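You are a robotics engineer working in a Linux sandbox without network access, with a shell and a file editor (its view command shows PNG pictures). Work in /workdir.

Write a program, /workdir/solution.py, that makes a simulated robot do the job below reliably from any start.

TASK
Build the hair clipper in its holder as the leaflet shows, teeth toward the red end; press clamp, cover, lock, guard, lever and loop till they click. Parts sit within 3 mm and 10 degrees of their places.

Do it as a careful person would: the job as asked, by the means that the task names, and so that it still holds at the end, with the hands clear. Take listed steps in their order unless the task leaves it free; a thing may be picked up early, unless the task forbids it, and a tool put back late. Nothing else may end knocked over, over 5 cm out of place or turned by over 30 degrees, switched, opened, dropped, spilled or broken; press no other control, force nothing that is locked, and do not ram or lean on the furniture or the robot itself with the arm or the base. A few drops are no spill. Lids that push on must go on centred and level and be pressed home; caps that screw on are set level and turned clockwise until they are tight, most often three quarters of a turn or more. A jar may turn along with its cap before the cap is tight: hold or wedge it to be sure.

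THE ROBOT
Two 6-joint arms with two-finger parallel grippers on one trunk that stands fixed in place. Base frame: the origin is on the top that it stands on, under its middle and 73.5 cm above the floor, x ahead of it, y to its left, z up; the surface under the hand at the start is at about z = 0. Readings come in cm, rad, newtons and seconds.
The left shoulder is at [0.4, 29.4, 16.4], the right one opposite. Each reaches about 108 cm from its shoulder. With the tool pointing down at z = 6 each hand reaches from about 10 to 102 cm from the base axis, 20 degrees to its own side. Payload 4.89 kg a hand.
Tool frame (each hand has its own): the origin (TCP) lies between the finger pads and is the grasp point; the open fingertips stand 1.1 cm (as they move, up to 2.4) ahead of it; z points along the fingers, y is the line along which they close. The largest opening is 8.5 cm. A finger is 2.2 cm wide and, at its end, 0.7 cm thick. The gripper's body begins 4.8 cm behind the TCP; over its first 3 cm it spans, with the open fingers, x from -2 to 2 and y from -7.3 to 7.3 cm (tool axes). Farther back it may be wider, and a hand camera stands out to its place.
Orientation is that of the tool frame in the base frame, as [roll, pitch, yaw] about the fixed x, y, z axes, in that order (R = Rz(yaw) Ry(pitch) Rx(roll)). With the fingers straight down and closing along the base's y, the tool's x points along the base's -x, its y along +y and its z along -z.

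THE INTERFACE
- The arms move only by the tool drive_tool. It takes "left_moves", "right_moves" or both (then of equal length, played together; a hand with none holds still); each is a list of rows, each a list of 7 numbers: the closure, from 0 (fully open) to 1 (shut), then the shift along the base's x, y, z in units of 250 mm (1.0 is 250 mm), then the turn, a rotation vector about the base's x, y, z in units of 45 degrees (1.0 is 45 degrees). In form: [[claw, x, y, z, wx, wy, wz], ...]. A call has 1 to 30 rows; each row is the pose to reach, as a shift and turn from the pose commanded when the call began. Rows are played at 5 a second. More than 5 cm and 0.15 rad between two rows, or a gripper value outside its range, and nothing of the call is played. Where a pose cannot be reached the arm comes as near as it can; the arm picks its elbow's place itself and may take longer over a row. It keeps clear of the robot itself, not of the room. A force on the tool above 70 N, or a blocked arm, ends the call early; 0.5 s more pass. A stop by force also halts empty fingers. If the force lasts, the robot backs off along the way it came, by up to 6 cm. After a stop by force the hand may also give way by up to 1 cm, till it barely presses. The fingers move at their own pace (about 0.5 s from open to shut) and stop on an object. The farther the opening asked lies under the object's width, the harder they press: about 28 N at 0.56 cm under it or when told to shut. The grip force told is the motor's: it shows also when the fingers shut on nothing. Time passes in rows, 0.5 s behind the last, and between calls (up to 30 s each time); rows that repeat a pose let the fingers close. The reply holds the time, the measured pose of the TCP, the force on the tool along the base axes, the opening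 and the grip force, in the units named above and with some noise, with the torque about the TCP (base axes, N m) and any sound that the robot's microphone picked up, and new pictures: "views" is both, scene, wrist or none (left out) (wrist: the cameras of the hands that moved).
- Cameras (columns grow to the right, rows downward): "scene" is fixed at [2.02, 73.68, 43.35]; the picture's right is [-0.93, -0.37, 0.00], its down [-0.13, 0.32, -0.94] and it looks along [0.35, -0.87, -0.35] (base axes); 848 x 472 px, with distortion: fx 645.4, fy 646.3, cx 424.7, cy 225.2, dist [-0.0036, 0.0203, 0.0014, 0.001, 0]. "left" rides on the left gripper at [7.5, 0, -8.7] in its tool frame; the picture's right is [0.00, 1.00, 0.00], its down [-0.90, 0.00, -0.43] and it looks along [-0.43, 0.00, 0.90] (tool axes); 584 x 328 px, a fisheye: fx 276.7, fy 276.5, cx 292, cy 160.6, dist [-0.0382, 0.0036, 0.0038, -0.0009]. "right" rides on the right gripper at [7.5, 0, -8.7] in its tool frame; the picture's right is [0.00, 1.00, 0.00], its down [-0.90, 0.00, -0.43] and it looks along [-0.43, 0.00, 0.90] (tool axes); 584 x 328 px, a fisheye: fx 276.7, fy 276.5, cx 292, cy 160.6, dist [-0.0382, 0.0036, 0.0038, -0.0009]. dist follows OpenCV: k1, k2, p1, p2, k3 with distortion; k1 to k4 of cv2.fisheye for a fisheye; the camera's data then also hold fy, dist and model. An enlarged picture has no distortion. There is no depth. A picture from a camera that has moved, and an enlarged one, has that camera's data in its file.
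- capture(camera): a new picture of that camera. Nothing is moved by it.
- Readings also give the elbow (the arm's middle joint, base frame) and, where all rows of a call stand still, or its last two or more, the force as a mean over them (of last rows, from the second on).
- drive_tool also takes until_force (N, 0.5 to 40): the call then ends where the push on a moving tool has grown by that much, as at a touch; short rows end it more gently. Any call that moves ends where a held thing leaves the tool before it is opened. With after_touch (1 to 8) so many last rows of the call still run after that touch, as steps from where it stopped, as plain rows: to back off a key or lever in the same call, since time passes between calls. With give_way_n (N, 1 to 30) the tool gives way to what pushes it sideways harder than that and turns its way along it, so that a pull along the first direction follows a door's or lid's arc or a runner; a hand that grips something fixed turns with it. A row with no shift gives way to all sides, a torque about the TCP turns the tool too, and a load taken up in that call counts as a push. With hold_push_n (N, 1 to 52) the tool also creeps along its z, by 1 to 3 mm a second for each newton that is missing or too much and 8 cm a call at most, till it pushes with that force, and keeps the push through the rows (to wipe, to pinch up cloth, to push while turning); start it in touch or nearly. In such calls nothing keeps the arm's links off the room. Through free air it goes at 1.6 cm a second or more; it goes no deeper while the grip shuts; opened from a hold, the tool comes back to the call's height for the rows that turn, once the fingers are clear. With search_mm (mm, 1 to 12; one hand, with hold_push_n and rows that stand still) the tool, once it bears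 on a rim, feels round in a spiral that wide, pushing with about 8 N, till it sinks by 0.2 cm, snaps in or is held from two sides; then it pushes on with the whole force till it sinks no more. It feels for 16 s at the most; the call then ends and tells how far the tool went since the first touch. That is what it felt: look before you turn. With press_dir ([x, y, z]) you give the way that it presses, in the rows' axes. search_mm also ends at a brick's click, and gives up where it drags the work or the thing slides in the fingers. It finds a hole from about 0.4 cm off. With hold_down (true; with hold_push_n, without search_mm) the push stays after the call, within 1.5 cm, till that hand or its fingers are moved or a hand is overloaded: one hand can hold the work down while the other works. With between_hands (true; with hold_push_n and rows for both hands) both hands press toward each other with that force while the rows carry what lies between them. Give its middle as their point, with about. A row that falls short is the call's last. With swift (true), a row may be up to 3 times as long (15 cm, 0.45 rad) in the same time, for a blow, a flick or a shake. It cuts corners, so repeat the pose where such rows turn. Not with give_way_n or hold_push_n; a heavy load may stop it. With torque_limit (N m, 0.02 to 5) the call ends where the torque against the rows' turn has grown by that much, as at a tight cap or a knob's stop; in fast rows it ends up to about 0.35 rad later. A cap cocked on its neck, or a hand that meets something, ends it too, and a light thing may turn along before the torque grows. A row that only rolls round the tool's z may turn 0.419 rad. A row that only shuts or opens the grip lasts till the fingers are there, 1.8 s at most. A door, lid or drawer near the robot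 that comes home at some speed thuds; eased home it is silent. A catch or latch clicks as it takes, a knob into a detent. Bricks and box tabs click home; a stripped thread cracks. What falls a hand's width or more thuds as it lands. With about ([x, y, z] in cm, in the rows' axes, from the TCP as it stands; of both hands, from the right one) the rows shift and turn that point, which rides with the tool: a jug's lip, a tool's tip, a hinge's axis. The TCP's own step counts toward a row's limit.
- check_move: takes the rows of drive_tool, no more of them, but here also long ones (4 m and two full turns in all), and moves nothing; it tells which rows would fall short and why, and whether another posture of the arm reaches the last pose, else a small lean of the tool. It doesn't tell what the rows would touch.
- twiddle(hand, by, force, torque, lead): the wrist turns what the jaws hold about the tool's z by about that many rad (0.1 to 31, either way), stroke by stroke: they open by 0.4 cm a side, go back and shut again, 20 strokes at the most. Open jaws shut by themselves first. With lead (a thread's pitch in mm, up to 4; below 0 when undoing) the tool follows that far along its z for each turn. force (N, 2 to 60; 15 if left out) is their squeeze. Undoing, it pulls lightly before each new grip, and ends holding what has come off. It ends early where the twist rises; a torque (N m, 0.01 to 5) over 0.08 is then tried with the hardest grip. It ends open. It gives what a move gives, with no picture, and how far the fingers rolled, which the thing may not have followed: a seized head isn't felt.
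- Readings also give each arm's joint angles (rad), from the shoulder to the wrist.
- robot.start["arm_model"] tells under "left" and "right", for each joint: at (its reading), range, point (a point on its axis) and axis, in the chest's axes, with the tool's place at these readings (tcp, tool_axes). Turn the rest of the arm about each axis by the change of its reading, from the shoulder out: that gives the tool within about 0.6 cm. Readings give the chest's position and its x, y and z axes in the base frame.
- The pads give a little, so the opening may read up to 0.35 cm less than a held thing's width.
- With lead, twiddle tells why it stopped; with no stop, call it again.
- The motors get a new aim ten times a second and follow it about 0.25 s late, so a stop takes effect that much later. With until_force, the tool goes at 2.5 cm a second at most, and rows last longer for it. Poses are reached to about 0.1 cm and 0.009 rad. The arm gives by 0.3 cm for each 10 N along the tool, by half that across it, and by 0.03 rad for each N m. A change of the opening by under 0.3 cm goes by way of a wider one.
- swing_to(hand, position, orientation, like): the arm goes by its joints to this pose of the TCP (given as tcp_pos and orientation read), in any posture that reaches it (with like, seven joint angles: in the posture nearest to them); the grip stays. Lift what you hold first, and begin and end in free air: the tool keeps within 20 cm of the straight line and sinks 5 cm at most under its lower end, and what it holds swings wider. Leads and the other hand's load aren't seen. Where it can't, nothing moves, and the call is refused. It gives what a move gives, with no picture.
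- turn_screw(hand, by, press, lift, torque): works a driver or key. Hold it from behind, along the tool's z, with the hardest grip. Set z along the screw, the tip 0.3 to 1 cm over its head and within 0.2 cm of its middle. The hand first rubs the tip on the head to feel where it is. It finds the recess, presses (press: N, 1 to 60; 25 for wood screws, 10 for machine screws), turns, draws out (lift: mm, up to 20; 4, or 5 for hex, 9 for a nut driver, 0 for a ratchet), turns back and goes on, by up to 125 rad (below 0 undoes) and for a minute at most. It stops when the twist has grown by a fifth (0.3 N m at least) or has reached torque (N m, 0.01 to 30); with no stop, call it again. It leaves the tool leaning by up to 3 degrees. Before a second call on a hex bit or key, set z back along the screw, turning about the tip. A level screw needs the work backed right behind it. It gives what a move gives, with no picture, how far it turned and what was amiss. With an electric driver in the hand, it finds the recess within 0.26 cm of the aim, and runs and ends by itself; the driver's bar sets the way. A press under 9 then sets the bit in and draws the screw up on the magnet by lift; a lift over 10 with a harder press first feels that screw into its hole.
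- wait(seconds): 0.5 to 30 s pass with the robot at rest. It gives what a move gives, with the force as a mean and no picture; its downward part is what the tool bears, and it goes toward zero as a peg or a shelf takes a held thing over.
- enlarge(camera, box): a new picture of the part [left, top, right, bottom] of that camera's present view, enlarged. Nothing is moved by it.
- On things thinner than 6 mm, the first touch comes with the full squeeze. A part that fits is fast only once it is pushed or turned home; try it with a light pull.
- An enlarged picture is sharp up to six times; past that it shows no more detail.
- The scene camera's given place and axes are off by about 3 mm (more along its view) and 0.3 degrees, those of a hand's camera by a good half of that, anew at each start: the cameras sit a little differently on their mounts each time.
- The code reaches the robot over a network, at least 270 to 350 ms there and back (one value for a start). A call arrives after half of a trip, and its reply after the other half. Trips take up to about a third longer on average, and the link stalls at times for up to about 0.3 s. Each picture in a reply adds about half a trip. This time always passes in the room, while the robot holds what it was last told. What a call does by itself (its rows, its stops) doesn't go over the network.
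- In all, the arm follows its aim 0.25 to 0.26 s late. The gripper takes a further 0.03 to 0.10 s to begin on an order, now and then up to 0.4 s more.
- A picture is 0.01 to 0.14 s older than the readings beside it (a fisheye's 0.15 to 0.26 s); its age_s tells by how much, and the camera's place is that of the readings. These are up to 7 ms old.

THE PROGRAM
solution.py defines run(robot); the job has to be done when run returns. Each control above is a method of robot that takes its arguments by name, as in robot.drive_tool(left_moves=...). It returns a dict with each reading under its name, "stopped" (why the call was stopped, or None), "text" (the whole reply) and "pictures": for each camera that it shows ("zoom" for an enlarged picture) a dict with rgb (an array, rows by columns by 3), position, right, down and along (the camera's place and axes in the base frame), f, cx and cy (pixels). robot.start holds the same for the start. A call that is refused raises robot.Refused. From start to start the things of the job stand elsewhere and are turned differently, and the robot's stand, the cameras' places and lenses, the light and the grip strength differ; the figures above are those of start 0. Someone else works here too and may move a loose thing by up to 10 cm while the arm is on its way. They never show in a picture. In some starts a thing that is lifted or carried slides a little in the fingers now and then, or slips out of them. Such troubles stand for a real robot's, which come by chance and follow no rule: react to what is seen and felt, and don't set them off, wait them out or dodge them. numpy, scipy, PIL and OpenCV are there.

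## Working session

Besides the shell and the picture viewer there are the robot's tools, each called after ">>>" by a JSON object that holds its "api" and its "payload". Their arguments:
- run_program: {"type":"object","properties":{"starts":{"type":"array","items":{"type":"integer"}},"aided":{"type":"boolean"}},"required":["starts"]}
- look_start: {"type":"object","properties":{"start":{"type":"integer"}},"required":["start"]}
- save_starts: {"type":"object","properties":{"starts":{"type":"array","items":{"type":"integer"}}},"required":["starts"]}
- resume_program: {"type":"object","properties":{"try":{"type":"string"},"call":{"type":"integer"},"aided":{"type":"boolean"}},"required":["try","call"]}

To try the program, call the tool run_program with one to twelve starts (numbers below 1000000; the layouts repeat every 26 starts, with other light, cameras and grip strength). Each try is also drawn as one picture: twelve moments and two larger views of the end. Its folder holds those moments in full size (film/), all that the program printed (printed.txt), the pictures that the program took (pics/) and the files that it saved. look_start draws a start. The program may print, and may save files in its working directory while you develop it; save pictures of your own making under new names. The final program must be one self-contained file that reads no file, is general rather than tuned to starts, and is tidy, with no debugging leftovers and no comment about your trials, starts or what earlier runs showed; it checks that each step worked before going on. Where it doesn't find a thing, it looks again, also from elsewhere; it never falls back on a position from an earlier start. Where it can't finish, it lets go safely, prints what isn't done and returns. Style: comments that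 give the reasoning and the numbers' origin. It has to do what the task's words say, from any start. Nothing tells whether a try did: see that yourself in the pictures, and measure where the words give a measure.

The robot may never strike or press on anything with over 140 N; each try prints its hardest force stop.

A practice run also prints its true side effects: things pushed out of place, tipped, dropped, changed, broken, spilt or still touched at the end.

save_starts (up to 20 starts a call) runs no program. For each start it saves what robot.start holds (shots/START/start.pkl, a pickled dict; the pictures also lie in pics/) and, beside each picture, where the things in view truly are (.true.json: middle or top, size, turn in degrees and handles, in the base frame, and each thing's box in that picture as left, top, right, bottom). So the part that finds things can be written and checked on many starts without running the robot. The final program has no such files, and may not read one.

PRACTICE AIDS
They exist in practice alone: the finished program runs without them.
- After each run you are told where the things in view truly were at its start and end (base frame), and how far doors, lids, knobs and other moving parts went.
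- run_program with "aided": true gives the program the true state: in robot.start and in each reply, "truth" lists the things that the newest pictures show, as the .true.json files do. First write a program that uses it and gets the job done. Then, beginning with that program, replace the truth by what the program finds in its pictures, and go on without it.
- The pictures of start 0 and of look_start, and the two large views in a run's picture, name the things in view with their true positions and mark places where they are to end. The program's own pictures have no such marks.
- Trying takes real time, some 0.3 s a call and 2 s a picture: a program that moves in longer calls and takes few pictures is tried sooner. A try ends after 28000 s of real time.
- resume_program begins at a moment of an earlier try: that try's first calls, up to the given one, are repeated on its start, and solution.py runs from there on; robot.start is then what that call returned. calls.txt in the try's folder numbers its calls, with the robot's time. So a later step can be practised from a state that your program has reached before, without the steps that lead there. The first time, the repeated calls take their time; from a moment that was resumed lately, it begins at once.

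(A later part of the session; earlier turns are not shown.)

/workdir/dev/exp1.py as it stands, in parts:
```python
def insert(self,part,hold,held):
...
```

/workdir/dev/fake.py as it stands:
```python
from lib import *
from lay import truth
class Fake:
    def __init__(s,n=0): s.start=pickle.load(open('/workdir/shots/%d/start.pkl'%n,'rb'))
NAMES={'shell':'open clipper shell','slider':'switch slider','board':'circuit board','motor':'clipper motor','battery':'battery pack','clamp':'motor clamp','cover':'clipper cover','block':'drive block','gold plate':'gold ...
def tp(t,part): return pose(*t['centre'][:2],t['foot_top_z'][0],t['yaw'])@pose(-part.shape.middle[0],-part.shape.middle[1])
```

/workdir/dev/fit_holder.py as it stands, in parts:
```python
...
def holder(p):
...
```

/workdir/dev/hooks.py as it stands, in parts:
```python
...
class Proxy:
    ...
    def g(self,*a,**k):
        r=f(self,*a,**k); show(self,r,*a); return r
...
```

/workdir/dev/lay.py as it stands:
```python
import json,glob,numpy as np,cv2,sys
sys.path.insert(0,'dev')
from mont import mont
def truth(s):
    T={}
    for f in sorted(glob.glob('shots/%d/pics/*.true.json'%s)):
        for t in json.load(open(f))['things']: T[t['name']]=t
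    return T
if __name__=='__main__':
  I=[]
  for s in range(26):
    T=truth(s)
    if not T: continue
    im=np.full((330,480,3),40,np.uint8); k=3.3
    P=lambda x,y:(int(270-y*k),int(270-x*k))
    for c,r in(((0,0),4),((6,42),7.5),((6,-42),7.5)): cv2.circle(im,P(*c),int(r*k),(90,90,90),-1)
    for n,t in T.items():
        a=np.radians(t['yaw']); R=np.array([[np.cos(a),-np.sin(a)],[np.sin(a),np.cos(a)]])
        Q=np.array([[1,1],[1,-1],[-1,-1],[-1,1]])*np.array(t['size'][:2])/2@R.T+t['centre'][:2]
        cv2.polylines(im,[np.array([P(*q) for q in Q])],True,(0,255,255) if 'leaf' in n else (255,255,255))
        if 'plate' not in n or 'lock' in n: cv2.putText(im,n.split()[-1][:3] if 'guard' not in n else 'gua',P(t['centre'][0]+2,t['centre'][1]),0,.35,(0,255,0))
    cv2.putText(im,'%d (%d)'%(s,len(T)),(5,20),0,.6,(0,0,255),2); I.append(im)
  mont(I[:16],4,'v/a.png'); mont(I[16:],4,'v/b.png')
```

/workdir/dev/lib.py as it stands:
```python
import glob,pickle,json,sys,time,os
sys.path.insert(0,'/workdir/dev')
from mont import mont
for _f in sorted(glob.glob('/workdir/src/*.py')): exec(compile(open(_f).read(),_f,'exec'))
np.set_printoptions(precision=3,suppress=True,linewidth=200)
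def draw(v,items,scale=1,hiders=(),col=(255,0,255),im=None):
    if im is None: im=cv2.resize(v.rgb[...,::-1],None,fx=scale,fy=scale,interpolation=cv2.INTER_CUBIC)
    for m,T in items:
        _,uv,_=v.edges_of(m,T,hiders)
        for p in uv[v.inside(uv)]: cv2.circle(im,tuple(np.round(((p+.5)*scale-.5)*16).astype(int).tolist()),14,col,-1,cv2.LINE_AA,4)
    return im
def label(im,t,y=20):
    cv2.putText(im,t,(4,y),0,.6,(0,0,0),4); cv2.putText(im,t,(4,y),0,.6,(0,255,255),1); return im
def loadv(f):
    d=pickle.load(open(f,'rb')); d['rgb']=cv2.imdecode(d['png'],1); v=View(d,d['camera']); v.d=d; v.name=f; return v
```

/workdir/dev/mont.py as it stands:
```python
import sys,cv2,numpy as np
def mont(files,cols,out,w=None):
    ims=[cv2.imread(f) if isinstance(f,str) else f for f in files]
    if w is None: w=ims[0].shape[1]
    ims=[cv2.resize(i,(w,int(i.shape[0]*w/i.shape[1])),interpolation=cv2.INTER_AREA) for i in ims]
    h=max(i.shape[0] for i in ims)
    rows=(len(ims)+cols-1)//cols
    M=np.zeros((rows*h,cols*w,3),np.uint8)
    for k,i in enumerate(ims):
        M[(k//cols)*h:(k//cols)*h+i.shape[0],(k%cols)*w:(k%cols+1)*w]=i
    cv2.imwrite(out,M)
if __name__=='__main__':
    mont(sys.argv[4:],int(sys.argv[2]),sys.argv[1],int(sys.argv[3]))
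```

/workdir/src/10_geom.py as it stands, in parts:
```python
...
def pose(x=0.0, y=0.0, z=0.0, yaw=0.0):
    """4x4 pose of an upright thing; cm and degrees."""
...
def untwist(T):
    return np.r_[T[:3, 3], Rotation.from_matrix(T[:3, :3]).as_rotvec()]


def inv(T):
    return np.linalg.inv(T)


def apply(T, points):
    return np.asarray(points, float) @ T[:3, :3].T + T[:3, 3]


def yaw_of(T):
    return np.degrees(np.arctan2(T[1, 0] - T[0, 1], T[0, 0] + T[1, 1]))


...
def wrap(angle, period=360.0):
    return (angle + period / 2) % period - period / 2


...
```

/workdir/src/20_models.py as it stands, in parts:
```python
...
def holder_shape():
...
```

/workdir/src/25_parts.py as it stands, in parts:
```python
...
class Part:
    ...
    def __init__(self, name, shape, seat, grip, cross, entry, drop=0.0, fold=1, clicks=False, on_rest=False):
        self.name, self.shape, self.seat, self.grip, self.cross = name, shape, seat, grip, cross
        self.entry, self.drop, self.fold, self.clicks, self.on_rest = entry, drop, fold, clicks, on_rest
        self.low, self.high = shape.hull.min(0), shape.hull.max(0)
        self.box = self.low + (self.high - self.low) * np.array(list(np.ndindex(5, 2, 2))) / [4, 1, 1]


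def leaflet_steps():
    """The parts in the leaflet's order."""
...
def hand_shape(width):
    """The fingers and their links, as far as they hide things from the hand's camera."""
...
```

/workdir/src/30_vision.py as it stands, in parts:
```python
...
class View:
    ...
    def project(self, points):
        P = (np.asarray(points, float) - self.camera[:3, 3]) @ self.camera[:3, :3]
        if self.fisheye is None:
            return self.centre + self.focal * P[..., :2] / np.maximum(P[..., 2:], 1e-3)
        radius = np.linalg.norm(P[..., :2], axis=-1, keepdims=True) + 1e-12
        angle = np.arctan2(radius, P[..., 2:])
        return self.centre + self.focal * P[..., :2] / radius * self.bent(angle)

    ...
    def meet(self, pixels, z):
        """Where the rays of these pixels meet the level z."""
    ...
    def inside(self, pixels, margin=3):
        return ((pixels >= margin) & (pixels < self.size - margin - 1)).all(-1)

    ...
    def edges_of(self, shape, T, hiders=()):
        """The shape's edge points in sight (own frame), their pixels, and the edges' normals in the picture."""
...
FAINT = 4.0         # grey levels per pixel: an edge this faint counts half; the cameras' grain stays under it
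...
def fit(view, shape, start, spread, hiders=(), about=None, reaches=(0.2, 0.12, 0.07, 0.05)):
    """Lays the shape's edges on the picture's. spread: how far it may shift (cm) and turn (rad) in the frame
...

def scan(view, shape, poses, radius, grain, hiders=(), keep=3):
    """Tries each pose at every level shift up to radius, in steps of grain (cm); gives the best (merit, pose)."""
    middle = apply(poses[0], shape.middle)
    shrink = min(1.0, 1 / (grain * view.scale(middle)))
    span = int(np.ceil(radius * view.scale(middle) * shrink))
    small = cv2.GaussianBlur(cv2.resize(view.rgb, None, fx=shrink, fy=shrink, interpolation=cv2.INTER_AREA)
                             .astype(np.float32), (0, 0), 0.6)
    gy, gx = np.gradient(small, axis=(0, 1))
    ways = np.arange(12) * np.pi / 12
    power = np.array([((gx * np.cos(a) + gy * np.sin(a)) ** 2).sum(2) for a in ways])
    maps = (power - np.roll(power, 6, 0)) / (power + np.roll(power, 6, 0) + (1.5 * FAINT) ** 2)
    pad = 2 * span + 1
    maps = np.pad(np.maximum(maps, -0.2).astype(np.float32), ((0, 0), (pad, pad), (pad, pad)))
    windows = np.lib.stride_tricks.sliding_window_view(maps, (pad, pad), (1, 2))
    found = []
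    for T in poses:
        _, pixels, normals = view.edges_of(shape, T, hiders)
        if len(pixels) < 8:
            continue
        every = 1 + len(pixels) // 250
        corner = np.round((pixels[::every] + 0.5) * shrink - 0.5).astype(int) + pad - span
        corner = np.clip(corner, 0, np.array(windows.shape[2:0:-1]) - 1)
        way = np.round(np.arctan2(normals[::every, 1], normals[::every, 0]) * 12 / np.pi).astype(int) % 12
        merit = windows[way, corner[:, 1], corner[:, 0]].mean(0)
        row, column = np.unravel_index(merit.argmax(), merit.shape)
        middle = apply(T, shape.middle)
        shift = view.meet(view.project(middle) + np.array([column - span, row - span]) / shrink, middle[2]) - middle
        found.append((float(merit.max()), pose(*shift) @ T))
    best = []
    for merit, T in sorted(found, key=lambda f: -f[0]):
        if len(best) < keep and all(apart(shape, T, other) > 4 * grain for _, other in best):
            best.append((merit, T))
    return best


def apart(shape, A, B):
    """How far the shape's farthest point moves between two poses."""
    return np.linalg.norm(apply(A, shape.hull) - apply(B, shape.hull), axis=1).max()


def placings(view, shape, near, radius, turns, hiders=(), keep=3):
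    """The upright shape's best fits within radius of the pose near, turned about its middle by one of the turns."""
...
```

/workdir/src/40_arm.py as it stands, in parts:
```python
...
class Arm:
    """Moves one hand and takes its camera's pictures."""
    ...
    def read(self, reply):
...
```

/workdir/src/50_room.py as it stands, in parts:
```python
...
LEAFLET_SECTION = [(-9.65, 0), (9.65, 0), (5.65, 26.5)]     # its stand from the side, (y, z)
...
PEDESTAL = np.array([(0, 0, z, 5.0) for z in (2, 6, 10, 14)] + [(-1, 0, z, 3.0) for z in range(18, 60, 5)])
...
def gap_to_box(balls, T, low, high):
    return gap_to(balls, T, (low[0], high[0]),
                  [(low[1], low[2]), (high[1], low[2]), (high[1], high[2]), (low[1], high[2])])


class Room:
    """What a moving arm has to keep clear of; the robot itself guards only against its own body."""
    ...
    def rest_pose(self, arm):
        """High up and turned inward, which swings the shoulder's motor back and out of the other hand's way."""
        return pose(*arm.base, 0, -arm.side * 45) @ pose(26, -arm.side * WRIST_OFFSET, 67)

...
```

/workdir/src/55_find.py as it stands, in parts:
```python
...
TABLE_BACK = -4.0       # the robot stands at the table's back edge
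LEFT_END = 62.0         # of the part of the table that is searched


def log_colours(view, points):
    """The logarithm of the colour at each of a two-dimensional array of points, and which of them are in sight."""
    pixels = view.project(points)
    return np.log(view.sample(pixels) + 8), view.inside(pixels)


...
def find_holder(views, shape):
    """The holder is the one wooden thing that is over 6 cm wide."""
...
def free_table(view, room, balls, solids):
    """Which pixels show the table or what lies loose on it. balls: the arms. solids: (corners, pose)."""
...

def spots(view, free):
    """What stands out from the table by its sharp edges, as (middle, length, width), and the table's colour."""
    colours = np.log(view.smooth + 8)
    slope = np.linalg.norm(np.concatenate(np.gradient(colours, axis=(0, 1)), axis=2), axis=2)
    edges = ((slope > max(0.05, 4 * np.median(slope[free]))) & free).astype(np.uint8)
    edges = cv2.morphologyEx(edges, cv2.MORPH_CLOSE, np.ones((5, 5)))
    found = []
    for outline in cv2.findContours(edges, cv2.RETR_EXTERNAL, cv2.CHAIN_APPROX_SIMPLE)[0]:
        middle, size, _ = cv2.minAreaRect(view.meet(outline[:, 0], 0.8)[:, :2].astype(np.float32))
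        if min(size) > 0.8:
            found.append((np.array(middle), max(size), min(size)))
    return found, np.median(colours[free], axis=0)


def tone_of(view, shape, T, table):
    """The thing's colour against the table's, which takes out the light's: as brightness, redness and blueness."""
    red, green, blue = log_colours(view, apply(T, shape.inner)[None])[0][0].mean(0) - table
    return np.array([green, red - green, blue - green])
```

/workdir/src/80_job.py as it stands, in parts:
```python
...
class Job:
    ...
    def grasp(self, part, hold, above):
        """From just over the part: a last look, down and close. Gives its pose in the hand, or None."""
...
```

```bash
cd /workdir && python3 - <<'E'
s=open('src/55_find.py').read()
old=s[s.index('def spots('):]
new='''def spots(view, free):
    """The outlines (pixels) of what stands out from the table by its sharp edges."""
    slope = np.linalg.norm(np.concatenate(np.gradient(np.log(view.smooth + 8), axis=(0, 1)), axis=2), axis=2)
    edges = ((slope > max(0.05, 4 * np.median(slope[free]))) & free).astype(np.uint8)
    edges = cv2.morphologyEx(edges, cv2.MORPH_CLOSE, np.ones((5, 5)))
    return [outline[:, 0] for outline in cv2.findContours(edges, cv2.RETR_EXTERNAL, cv2.CHAIN_APPROX_SIMPLE)[0]]


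def tones_of(view, free):
    """Each pixel's colour against the table's, which takes out the light's: as brightness, redness and blueness."""
    colours = np.log(view.smooth + 8)
    red, green, blue = (colours - np.median(colours[free], axis=0)).transpose(2, 0, 1)
    return np.dstack([green, red - green, blue - green])


def off_tone(part, tone):
    """How unlike the part's a tone is, in units of what lamps and cameras do to it."""
    usual = np.array(TONES[part.name])
    return np.linalg.norm((tone - usual) / np.r_[0.22, 0.05 + 0.2 * np.abs(usual[1:]).max() * np.ones(2)], axis=-1)


def merit_of(view, tones, part, T, quality):
    """How well a fit explains the picture: the share of edges found, less for a wrong colour or what is cut off."""
    pixels = view.project(apply(T, part.shape.inner))
    seen = view.inside(pixels)
    if seen.mean() < 0.5:
        return 0.0
    column, row = pixels[seen].astype(int).T
    return quality * seen.mean() * np.exp(-(off_tone(part, tones[row, column].mean(0)) / 4) ** 2)


def sightings(view, free, parts):
    """The ways to explain a spot on the table by one of the parts, as (merit, part, pose)."""
    tones, found = tones_of(view, free), []
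    for outline in spots(view, free):
        middle, sides, _ = cv2.minAreaRect(view.meet(outline, 0.8)[:, :2].astype(np.float32))
        rows, columns = np.nonzero(cv2.fillPoly(np.zeros(free.shape, np.uint8), [outline], 1))
        scale = view.scale(np.r_[middle, 0])
        for part in parts:
            size = np.sort((part.high - part.low)[:2])
            if (np.sort(sides) < 0.7 * size).any():
                continue
            off = off_tone(part, cv2.blur(tones, (1 + int(0.6 * size[0] * scale),) * 2)[rows, columns])
            if off.min() > 3:
                continue
            # Shadows make a spot about 2 cm larger than its part; a still larger one holds several things.
            near, radius = middle, abs(max(sides) - size[1]) / 2 + 0.5
            if radius > 2.3 + size[1] / 4:
                near, radius = view.meet([columns[off.argmin()], rows[off.argmin()]], 1)[:2], size[1] / 2 + 0.5
            start = pose(*(near - part.shape.middle[:2]), REST_HEIGHT * (part.on_rest and max(sides) > 9))
            turns = np.arange(0, 360 / part.fold, 4 if size[1] > 6 else 9)
            found += [(merit_of(view, tones, part, T, quality), part, T)
                      for T, quality in placings(view, part.shape, start, radius, turns, keep=2)]
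    return found
'''
s=s.replace(old,new)
s=s.replace('''LEFT_END = 62.0         # of the part of the table that is searched
''','''LEFT_END = 62.0         # of the part of the table that is searched
REST_HEIGHT = 1.4       # the thin parts lie on a ribbed rest
# The parts' mean colours against the table's, as tones_of gives them.
TONES = {"shell": (-.64, -.07, .1), "slider": (-.13, .57, -.51), "board": (-.17, -.28, -.2), "motor": (.23, -.03, 0),
         "battery": (.04, -.38, .5), "clamp": (.42, .07, -.88), "cover": (-.21, -.06, .06), "block": (.67, -.04, .01),
         "gold plate": (.24, .14, -.66), "steel plate": (.56, -.04, .04), "lock": (-.39, .8, -.02),
         "guard": (-.35, -.1, .11), "lever": (.36, -.07, .05), "loop": (-.24, -.61, .06)}
''')
open('src/55_find.py','w').write(s)
E
cat > dev/t8.py <<'E'
import sys;sys.path.insert(0,'dev')
from fake import *
r=Fake(); arms=L,R=Arm(r,'left'),Arm(r,'right'); parts=leaflet_steps(); room=Room(arms); holder=holder_shape()
LC=np.array([(x,*yz) for x in(-21,21) for yz in LEAFLET_SECTION]); out={}
for d in sorted(glob.glob('runs/016_*'))[int(sys.argv[1])::2]:
    V=[loadv(f) for f in sorted(glob.glob(d+'/0*.pkl'))]; TR=V[-1].d['truth']; t0=time.time()
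    W=[v for v in V if v.fisheye is not None]; Z=[v for v in V if v.fisheye is None]
    room.leaflets=[pose(*t['centre'][:2],0,t['yaw']) for n,t in TR.items() if 'leaflet' in n]; H=find_holder(W,holder); room.right=-54; room.front=room.leaflets[0][0,3]+10
    C=[]
    for v in Z:
        arm=L if v.d['arm']=='left' else R; other=R if arm is L else L
        balls=np.vstack([arm.balls(v.d['hand'],8.5)[6:],other.balls(room.rest_pose(other),8.5),PEDESTAL])
        free=free_table(v,room,balls,[(LC,T) for T in room.leaflets]+[(holder.hull,H)])
        C+=sightings(v,free,parts)
    line=''
    for p in parts:
        G=tp(TR[NAMES[p.name]],p); c=[(m,np.linalg.norm(apply(T,p.shape.middle)-apply(G,p.shape.middle)),wrap(yaw_of(T)-yaw_of(G),360/p.fold)) for m,q,T in C if q is p]
        good=max([x for x in c if x[1]<1.2],default=(0,0,0)); bad=max([x[0] for x in c if x[1]>=1.2],default=0)
        line+=' %s %.2f/%.2f%s%s'%(p.name[:3],good[0],bad,'!' if good[0]<bad+.1 else '','(%.0f)'%good[2] if abs(good[2])>10 else '')
    print(d[-2:],len(C),'%.0fs'%(time.time()-t0),line,flush=True)
E
export OMP_NUM_THREADS=1 OPENBLAS_NUM_THREADS=1; (timeout 500 python3 dev/t8.py 0 & timeout 500 python3 dev/t8.py 1; wait)
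```

```text
28 526 108s  she 0.65/0.20 sli 0.51/0.28 boa 0.56/0.19 mot 0.55/0.37 bat 0.45/0.10 cla 0.73/0.51 cov 0.50/0.31 blo 0.83/0.42 gol 0.72/0.28 ste 0.79/0.37 loc 0.62/0.46 gua 0.54/0.18 lev 0.60/0.38 loo 0.64/0.20
27 602 113s  she 0.63/0.21 sli 0.59/0.31 boa 0.49/0.19 mot 0.67/0.33 bat 0.63/0.24 cla 0.66/0.22 cov 0.43/0.19 blo 0.77/0.40 gol 0.71/0.28 ste 0.70/0.40 loc 0.66/0.44 gua 0.63/0.19 lev 0.78/0.37 loo 0.64/0.20
31 506 108s  she 0.55/0.18 sli 0.50/0.15 boa 0.40/0.15 mot 0.58/0.37 bat 0.48/0.08 cla 0.52/0.48! cov 0.47/0.20 blo 0.76/0.37 gol 0.57/0.27 ste 0.64/0.43 loc 0.59/0.15 gua 0.42/0.17 lev 0.66/0.30 loo 0.49/0.16
30 598 122s  she 0.66/0.30 sli 0.55/0.29 boa 0.62/0.22 mot 0.69/0.44 bat 0.49/0.11 cla 0.75/0.51 cov 0.50/0.26 blo 0.60/0.46 gol 0.81/0.44 ste 0.84/0.39 loc 0.72/0.12 gua 0.69/0.24 lev 0.73/0.45 loo 0.72/0.17
36 556 112s  she 0.58/0.25 sli 0.49/0.24 boa 0.50/0.20 mot 0.56/0.38 bat 0.66/0.07(-180) cla 0.52/0.42 cov 0.53/0.26 blo 0.70/0.36 gol 0.75/0.24 ste 0.63/0.37 loc 0.49/0.49! gua 0.54/0.31 lev 0.69/0.32 loo 0.66/0.17
33 580 116s  she 0.52/0.17 sli 0.55/0.25 boa 0.54/0.16 mot 0.58/0.30 bat 0.49/0.12 cla 0.74/0.32 cov 0.57/0.19 blo 0.62/0.30 gol 0.74/0.27 ste 0.74/0.41 loc 0.71/0.13 gua 0.61/0.18 lev 0.55/0.37 loo 0.61/0.18
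40 466 94s  she 0.72/0.19 sli 0.54/0.23 boa 0.64/0.64! mot 0.39/0.42! bat 0.45/0.13 cla 0.60/0.48 cov 0.77/0.28 blo 0.65/0.38 gol 0.79/0.20 ste 0.78/0.33 loc 0.64/0.11 gua 0.65/0.20 lev 0.65/0.32 loo 0.71/0.21
39 476 91s  she 0.72/0.15 sli 0.66/0.15 boa 0.43/0.19 mot 0.59/0.37 bat 0.72/0.10(-180) cla 0.72/0.27 cov 0.57/0.22 blo 0.83/0.36 gol 0.70/0.27 ste 0.68/0.35 loc 0.49/0.15 gua 0.57/0.20 lev 0.69/0.40 loo 0.79/0.21
```

```bash
cd /workdir && ls runs/015_start0 | grep jpg; grep -n "lever" -A14 runs/015_start0/printed.txt | head -40; python3 dev/mont.py v/a.png 4 480 runs/015_start0/*lever*.jpg
```

```text
001_guard_recognise.jpg
002_guard_grasp.jpg
003_guard_grasp.jpg
004_guard_insert.jpg
005_guard_check.jpg
006_lever_recognise.jpg
007_lever_grasp.jpg
008_lever_grasp.jpg
009_lever_insert.jpg
010_lever_check.jpg
011_loop_recognise.jpg
012_loop_grasp.jpg
013_loop_grasp.jpg
014_loop_insert.jpg
015_loop_check.jpg
14:== lever t 778 call 403 cpu 3
15-  grasp ('left', False, 0, 0) w 3.99 [-0.02  -0.037 -0.057 -0.002 -0.001  0.002]
16-  held change [ 0.074  0.156 -0.     0.    -0.     0.008] q 0.71
17-  site change [0.003 0.021 0.001] [0.013 0.088 0.003]
18-    above off [-0.037 -0.016  1.096] F [ 0.1 -0.3  0.9] w 3.99
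19-      [808 drive_tool] stopped in row 5 (left hand): TOUCH [0.3, 0.4, 1.3] 3.99
20-    touch off [-0.037 -0.046  0.676] F [0.3 0.4 1.3] w 3.99
21-      [811 drive_tool] the left tool went since the first touch: [0.01, -0.03, -0.09] heard: snap stopped in row 3 (left hand): it sank and bears again, or is held from two sides; the commanded pose is now the measured one [0.9, -0.8, 0.3] 3.99
22-    search off [-0.007 -0.026 -0.014] F [ 0.14 -0.95  4.52] w 3.99
23-    open off [-0.007 -0.026 -0.014] F [0.14 0.09 0.38] w 4.59
24-  seated [ 0.015  0.041  0.    -0.01   0.002  0.005] 0.8037829425131409 shell [-1.35  -0.051 -0.001]
25-  truth in seat [-0.02 -0.01  0.12] yaw 0 tilt 0 [4.2, 5.3]
26-== loop t 815 call 428 cpu 5
27-  grasp ('left', False, 0, 0) w 2.0 [ 0.091 -0.001  0.025  0.002 -0.002 -0.005]
28-  held change [ 0.038 -0.013  0.    -0.     0.    -0.003] q 0.73
```

View /workdir/v/a.png

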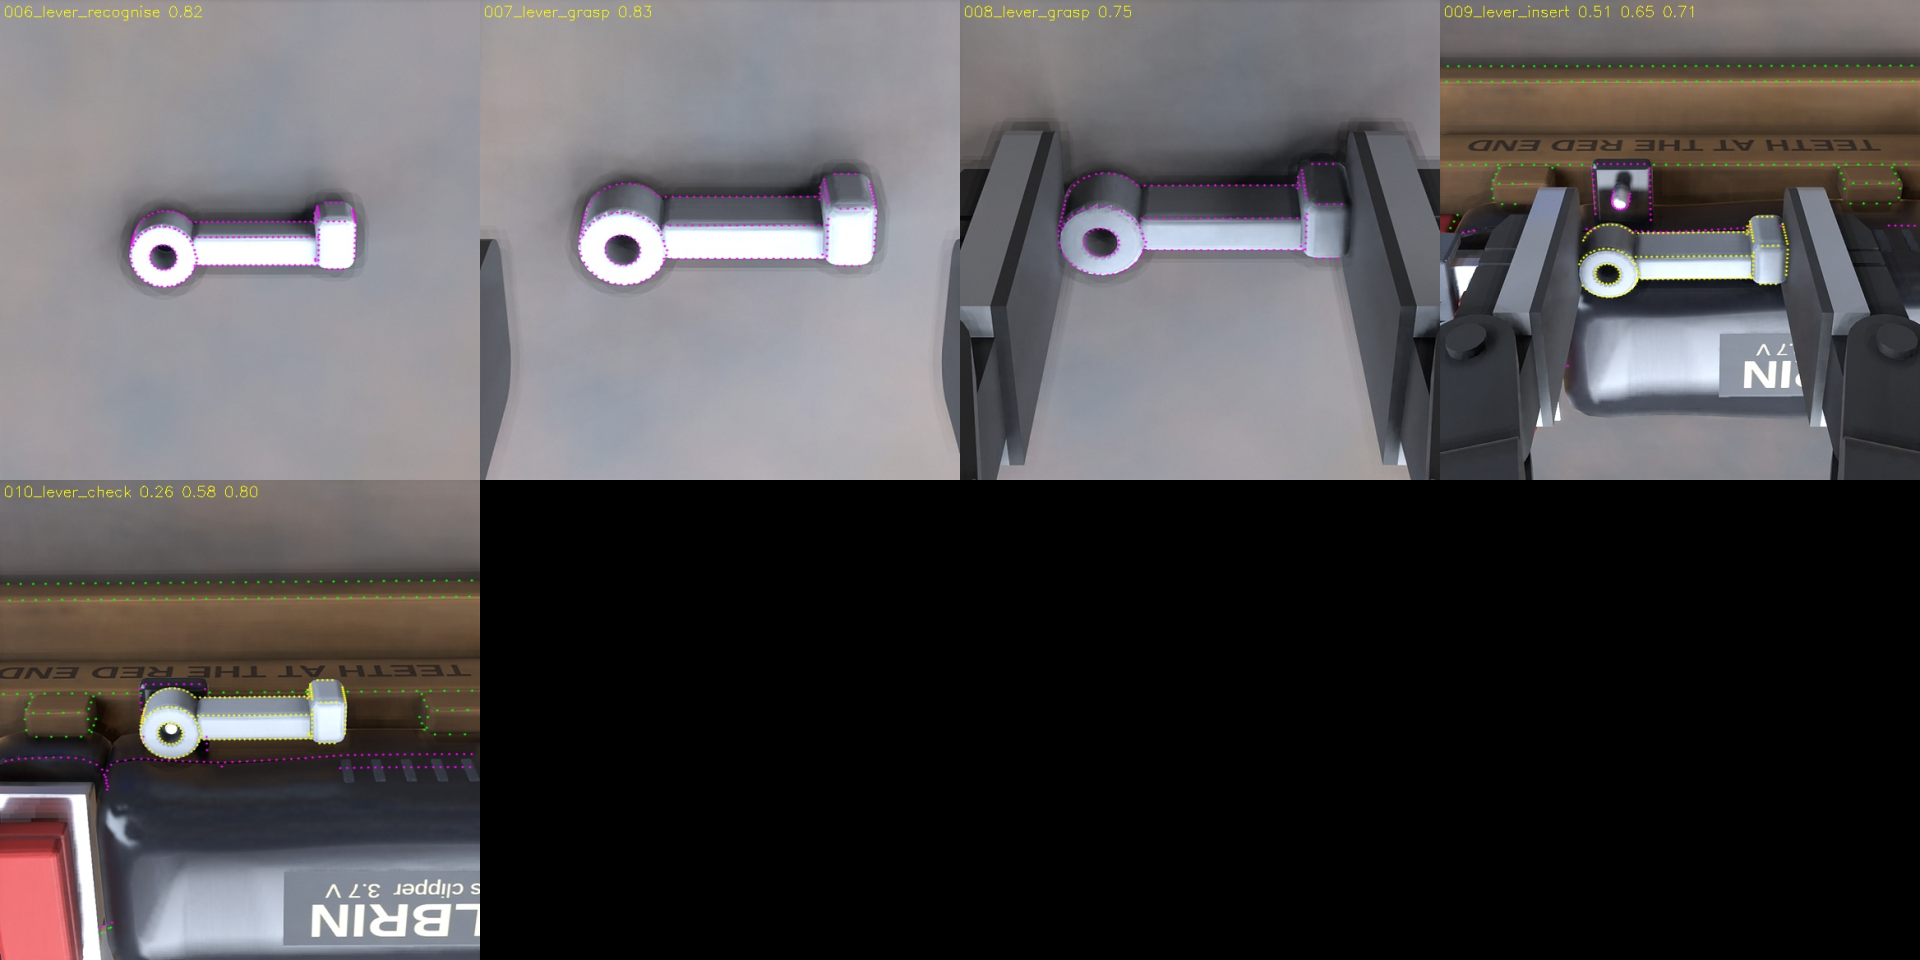

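```bash
cd /workdir && cat > dev/t9.py <<'E'
import sys;sys.path.insert(0,'dev')
from fake import *
parts={p.name:p for p in leaflet_steps()}
for run in sys.argv[1:]:
  for f in sorted(glob.glob(run+'/*_insert.pkl')):
    v=loadv(f); n=int(os.path.basename(f)[:3]); g=glob.glob(run+'/%03d_*grasp.pkl'%(n-1))
    if not g: continue
    u=loadv(g[0]); name,T,q=u.d['items'][0]; p=parts[name]; held=inv(u.d['hand'])@T
    hid=[(hand_shape(u.d['width']),u.d['hand'])]
    out=[]
    for w in (u,v):
        hand=w.d['hand']; hid=[(hand_shape(w.d['width']),hand)]; about=hand@pose(*apply(held,p.shape.middle))
        _,q0=fit(w,p.shape,hand@held,[1e-3,1e-3,0,0,0,0],hid)
        T,q1=fit(w,p.shape,hand@held,[.3,.05,.3,.01,.15,.01],hid,about,(0.3,.2,.12,.07,.05,.05))
        out.append('%s q %.2f %.2f'%(untwist(inv(about)@T@inv(hand@held)@about).round(2),q0,q1))
    print('%-11s'%name,' | '.join(out))
E
python3 dev/t9.py runs/014_start0 runs/015_start0
```

```text
shell       [-0.01 -0.    0.04 -0.   -0.    0.  ] q 0.72 0.76 | [-0.04 -0.02  0.05 -0.    0.   -0.  ] q 0.60 0.82
slider      [ 0.02 -0.   -0.04  0.   -0.02  0.  ] q 0.75 0.77 | [-0.07  0.01  0.06  0.   -0.05  0.  ] q 0.65 0.77
board       [-0.07  0.    0.1  -0.    0.   -0.  ] q 0.67 0.72 | [-0.05 -0.01  0.13 -0.   -0.01  0.  ] q 0.51 0.71
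motor       [ 0.01 -0.   -0.   -0.   -0.01 -0.  ] q 0.80 0.87 | [ 0.01  0.02 -0.14 -0.   -0.05  0.  ] q 0.22 0.82
battery     [-0.15  0.   -0.01 -0.   -0.07  0.  ] q 0.65 0.64 | [ 0.08  0.02 -0.09  0.    0.01 -0.  ] q 0.53 0.78
clamp       [ 0.02  0.    0.03  0.   -0.06 -0.  ] q 0.70 0.82 | [ 0.08 -0.02 -0.1  -0.   -0.07 -0.  ] q 0.51 0.79
cover       [-0.01  0.    0.06  0.    0.   -0.  ] q 0.65 0.70 | [-0.07  0.01 -0.2  -0.01 -0.12  0.  ] q 0.39 0.83
block       [ 0.07 -0.   -0.09 -0.   -0.02  0.  ] q 0.84 0.91 | [ 0.07 -0.01 -0.04  0.   -0.02 -0.  ] q 0.51 0.90
gold plate  [ 0. -0. -0.  0.  0.  0.] q 0.90 0.89 | [ 0.03 -0.01  0.01 -0.   -0.01  0.  ] q 0.53 0.78
steel plate [-0.02  0.    0.02 -0.    0.   -0.  ] q 0.80 0.79 | [-0.02  0.01  0.05 -0.   -0.    0.  ] q 0.71 0.80
lock        [-0.05 -0.01  0.06 -0.   -0.04  0.  ] q 0.81 0.86 | [-0.    0.01  0.06 -0.   -0.05  0.  ] q 0.58 0.80
guard       [-0.04  0.    0.07  0.   -0.01  0.  ] q 0.69 0.74 | [ 0.   -0.03  0.09  0.   -0.01 -0.  ] q 0.32 0.74
lever       [ 0.02 -0.01 -0.03 -0.    0.03  0.  ] q 0.74 0.75 | [ 0.14 -0.03  0.   -0.    0.05  0.01] q 0.19 0.76
loop        [-0.05  0.    0.07 -0.   -0.02  0.  ] q 0.70 0.77 | [-0.04  0.05  0.12  0.   -0.11 -0.  ] q 0.40 0.79
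guard       [ 0.11 -0.    0.05 -0.    0.    0.  ] q 0.59 0.75 | [0.17 0.04 0.09 0.   0.   0.  ] q 0.19 0.76
lever       [-0.01  0.    0.01 -0.    0.03  0.  ] q 0.74 0.76 | [ 0.08 -0.06  0.08 -0.    0.05  0.  ] q 0.13 0.77
loop        [-0.05 -0.    0.08  0.   -0.02 -0.  ] q 0.69 0.75 | [-0.01 -0.01  0.07  0.   -0.03 -0.  ] q 0.59 0.81
```

```bash
cd /workdir && python3 - <<'E'
s=open('src/30_vision.py').read()
old=s[s.index('def scan('):s.index('def apart(')]
new='''def scan(view, shape, poses, radius, grain, hiders=(), keep=3):
    """Tries each pose at every level shift up to radius, in steps of grain (cm); gives the best (merit, pose)."""
    middle = apply(poses[0], shape.middle)
    scale = view.scale(middle)
    shrink = min(1.0, 1 / (grain * scale))
    span, half = int(np.ceil(radius * scale * shrink)), int((radius + 1.3 * shape.reach) * scale * shrink) + 4
    small = cv2.resize(view.rgb, None, fx=shrink, fy=shrink, interpolation=cv2.INTER_AREA)
    origin = np.round(view.project(middle) * shrink) - half
    small = cv2.warpAffine(small, np.c_[np.eye(2), -origin], (2 * half + 1,) * 2, borderMode=cv2.BORDER_REPLICATE)
    gy, gx = np.gradient(cv2.GaussianBlur(small.astype(np.float32), (0, 0), 0.6), axis=(0, 1))
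    xx, xy, yy = (gx * gx).sum(2), (gx * gy).sum(2), (gy * gy).sum(2)
    # For twelve ways: how much more the colour changes that way than at right angles to it.
    maps = np.array([(xx - yy) * np.cos(a) + 2 * xy * np.sin(a) for a in np.arange(12) * np.pi / 6], np.float32)
    maps = np.maximum(maps / (xx + yy + (1.5 * FAINT) ** 2), -0.2)
    in_picture = view.inside((np.dstack(np.indices(xx.shape)[::-1]) + origin) / shrink, 0)
    windows = np.lib.stride_tricks.sliding_window_view(maps * in_picture, (2 * span + 1,) * 2, (1, 2))
    found = []
    for T in poses:
        _, pixels, normals = view.edges_of(shape, T, hiders)
        if len(pixels) < 8:
            continue
        every = 1 + len(pixels) // 250
        corner = np.round((pixels[::every] + 0.5) * shrink - 0.5 - origin).astype(int) - span
        corner = np.clip(corner, 0, 2 * (half - span))
        way = np.round(np.arctan2(normals[::every, 1], normals[::every, 0]) * 12 / np.pi).astype(int) % 12
        merit = windows[way, corner[:, 1], corner[:, 0]].mean(0)
        row, column = np.unravel_index(merit.argmax(), merit.shape)
        middle = apply(T, shape.middle)
        shift = view.meet(view.project(middle) + np.array([column - span, row - span]) / shrink, middle[2]) - middle
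        found.append((float(merit.max()), pose(*shift) @ T))
    best = []
    for merit, T in sorted(found, key=lambda f: -f[0]):
        if len(best) < keep and all(apart(shape, T, other) > 4 * grain for _, other in best):
            best.append((merit, T))
    return best


'''
open('src/30_vision.py','w').write(s.replace(old,new))
s=open('src/55_find.py').read()
s=s.replace("REST_HEIGHT * (part.on_rest and max(sides) > 9))","REST_HEIGHT * part.on_rest)")
s=s.replace('''            off = off_tone(part, cv2.blur(tones, (1 + int(0.6 * size[0] * scale),) * 2)[rows, columns])
''','''            off = off_tone(part, blurred[part][rows, columns])
''').replace('''        scale = view.scale(np.r_[middle, 0])
        for part in parts:
            size = np.sort((part.high - part.low)[:2])
''','''        for part in parts:
            size = part.size
''').replace('''    tones, found = tones_of(view, free), []
''','''    tones, found = tones_of(view, free), []
    scale = view.scale(view.meet(view.size / 2, 0))
    blurred = {part: cv2.blur(tones, (1 + int(0.6 * part.size[0] * scale),) * 2) for part in parts}
''').replace("            size = part.size\n","").replace("0.7 * size)","0.7 * part.size)").replace('''            # Shadows make a spot''','''            length = part.size[1]
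            # Shadows make a spot''').replace("abs(max(sides) - size[1])","abs(max(sides) - length)").replace("2.3 + size[1] / 4","2.3 + length / 4").replace("size[1] / 2 + 0.5","length / 2 + 0.5").replace("4 if size[1] > 6","4 if length > 6")
s+='''

def share_out(found, lying):
    """Adds to lying (part: pose) each part's best sighting that no better one has claimed."""
    for merit, part, T in sorted(found, key=lambda f: -f[0]):
        middle = np.r_[apply(T, part.shape.middle), 0][None]
        if merit > 0.25 and part not in lying and \\
                all(gap_to_box(middle, U, other.low - [0, 0, 3], other.high + [0, 0, 3]) > 0.3 for other, U in lying.items()):
            lying[part] = T
'''
open('src/55_find.py','w').write(s)
s=open('src/25_parts.py').read()
s=s.replace('''        self.box = self.low''','''        self.size = np.sort((self.high - self.low)[:2])
        self.box = self.low''')
open('src/25_parts.py','w').write(s)
s=open('dev/t8.py').read()
s=s.replace("    line=''\n","    line=''; ly={}; share_out(C,ly)\n").replace("'!' if good[0]<bad+.1 else ''","'!' if p not in ly or np.linalg.norm(apply(ly[p],p.shape.middle)-apply(G,p.shape.middle))>1.2 else ''")
open('dev/t8.py','w').write(s)
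E
export OMP_NUM_THREADS=1 OPENBLAS_NUM_THREADS=1; (timeout 500 python3 dev/t8.py 0 & timeout 500 python3 dev/t8.py 1; wait)
```

```text
27 594 41s  she 0.63/0.21 sli 0.59/0.31 boa 0.50/0.24 mot 0.67/0.33 bat 0.63/0.24 cla 0.66/0.22 cov 0.48/0.19 blo 0.77/0.40 gol 0.71/0.24 ste 0.70/0.38 loc 0.66/0.44 gua 0.63/0.20 lev 0.78/0.37 loo 0.64/0.20
28 524 45s  she 0.65/0.20 sli 0.51/0.29 boa 0.56/0.16 mot 0.55/0.37 bat 0.45/0.12 cla 0.73/0.50 cov 0.50/0.31 blo 0.83/0.42 gol 0.72/0.23 ste 0.79/0.36 loc 0.62/0.46 gua 0.54/0.18 lev 0.60/0.38 loo 0.64/0.20
30 590 48s  she 0.66/0.30 sli 0.55/0.29 boa 0.62/0.22 mot 0.69/0.44 bat 0.49/0.11 cla 0.75/0.53 cov 0.50/0.26 blo 0.60/0.46 gol 0.81/0.44 ste 0.84/0.38 loc 0.72/0.12 gua 0.69/0.26 lev 0.73/0.51 loo 0.72/0.17
31 494 44s  she 0.55/0.18 sli 0.50/0.15 boa 0.40/0.15 mot 0.58/0.37 bat 0.48/0.08 cla 0.52/0.48 cov 0.47/0.20 blo 0.76/0.38 gol 0.57/0.23 ste 0.64/0.37 loc 0.59/0.15 gua 0.42/0.21 lev 0.66/0.30 loo 0.49/0.14
33 574 39s  she 0.52/0.17 sli 0.55/0.25 boa 0.54/0.15 mot 0.58/0.30 bat 0.49/0.12 cla 0.74/0.32 cov 0.57/0.19 blo 0.62/0.30 gol 0.75/0.21 ste 0.74/0.37 loc 0.71/0.13 gua 0.61/0.18 lev 0.55/0.38 loo 0.61/0.18
36 548 43s  she 0.58/0.25 sli 0.49/0.24 boa 0.50/0.20 mot 0.56/0.38 bat 0.66/0.08(-180) cla 0.52/0.42 cov 0.53/0.26 blo 0.70/0.36 gol 0.74/0.23 ste 0.63/0.37 loc 0.49/0.49 gua 0.54/0.31 lev 0.69/0.32 loo 0.66/0.17
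39 474 36s  she 0.72/0.15 sli 0.66/0.17 boa 0.43/0.19 mot 0.59/0.37 bat 0.72/0.10(-180) cla 0.72/0.27 cov 0.57/0.22 blo 0.83/0.36 gol 0.70/0.22 ste 0.69/0.38 loc 0.49/0.15 gua 0.57/0.18 lev 0.69/0.39 loo 0.79/0.21
40 462 39s  she 0.72/0.19 sli 0.54/0.23 boa 0.68/0.18 mot 0.39/0.42 bat 0.45/0.13 cla 0.60/0.27 cov 0.77/0.28 blo 0.65/0.38 gol 0.79/0.23 ste 0.78/0.34 loc 0.64/0.11 gua 0.65/0.20 lev 0.65/0.41 loo 0.71/0.21
44 512 43s  she 0.67/0.23 sli 0.49/0.23 boa 0.57/0.17 mot 0.51/0.40 bat 0.44/0.12 cla 0.80/0.33 cov 0.64/0.35 blo 0.61/0.29 gol 0.78/0.22 ste 0.70/0.30 loc 0.58/0.11 gua 0.53/0.27 lev 0.57/0.35 loo 0.64/0.20
49 482 44s  she 0.64/0.20 sli 0.65/0.28 boa 0.64/0.18 mot 0.56/0.55 bat 0.34/0.15(179) cla 0.73/0.28 cov 0.72/0.30 blo 0.74/0.46 gol 0.76/0.16 ste 0.82/0.33 loc 0.76/0.34 gua 0.57/0.25(180) lev 0.65/0.44 loo 0.71/0.19
50 468 40s  she 0.68/0.21 sli 0.41/0.32 boa 0.49/0.17 mot 0.64/0.39 bat 0.66/0.12 cla 0.72/0.55 cov 0.61/0.21 blo 0.73/0.48 gol 0.66/0.26 ste 0.62/0.31 loc 0.69/0.11 gua 0.57/0.29 lev 0.65/0.41 loo 0.74/0.19
51 488 40s  she 0.61/0.21 sli 0.58/0.19 boa 0.53/0.16 mot 0.65/0.34 bat 0.72/0.24 cla 0.61/0.33 cov 0.42/0.32 blo 0.71/0.32 gol 0.76/0.21 ste 0.75/0.38 loc 0.67/0.10 gua 0.58/0.19 lev 0.71/0.36 loo 0.59/0.16
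```

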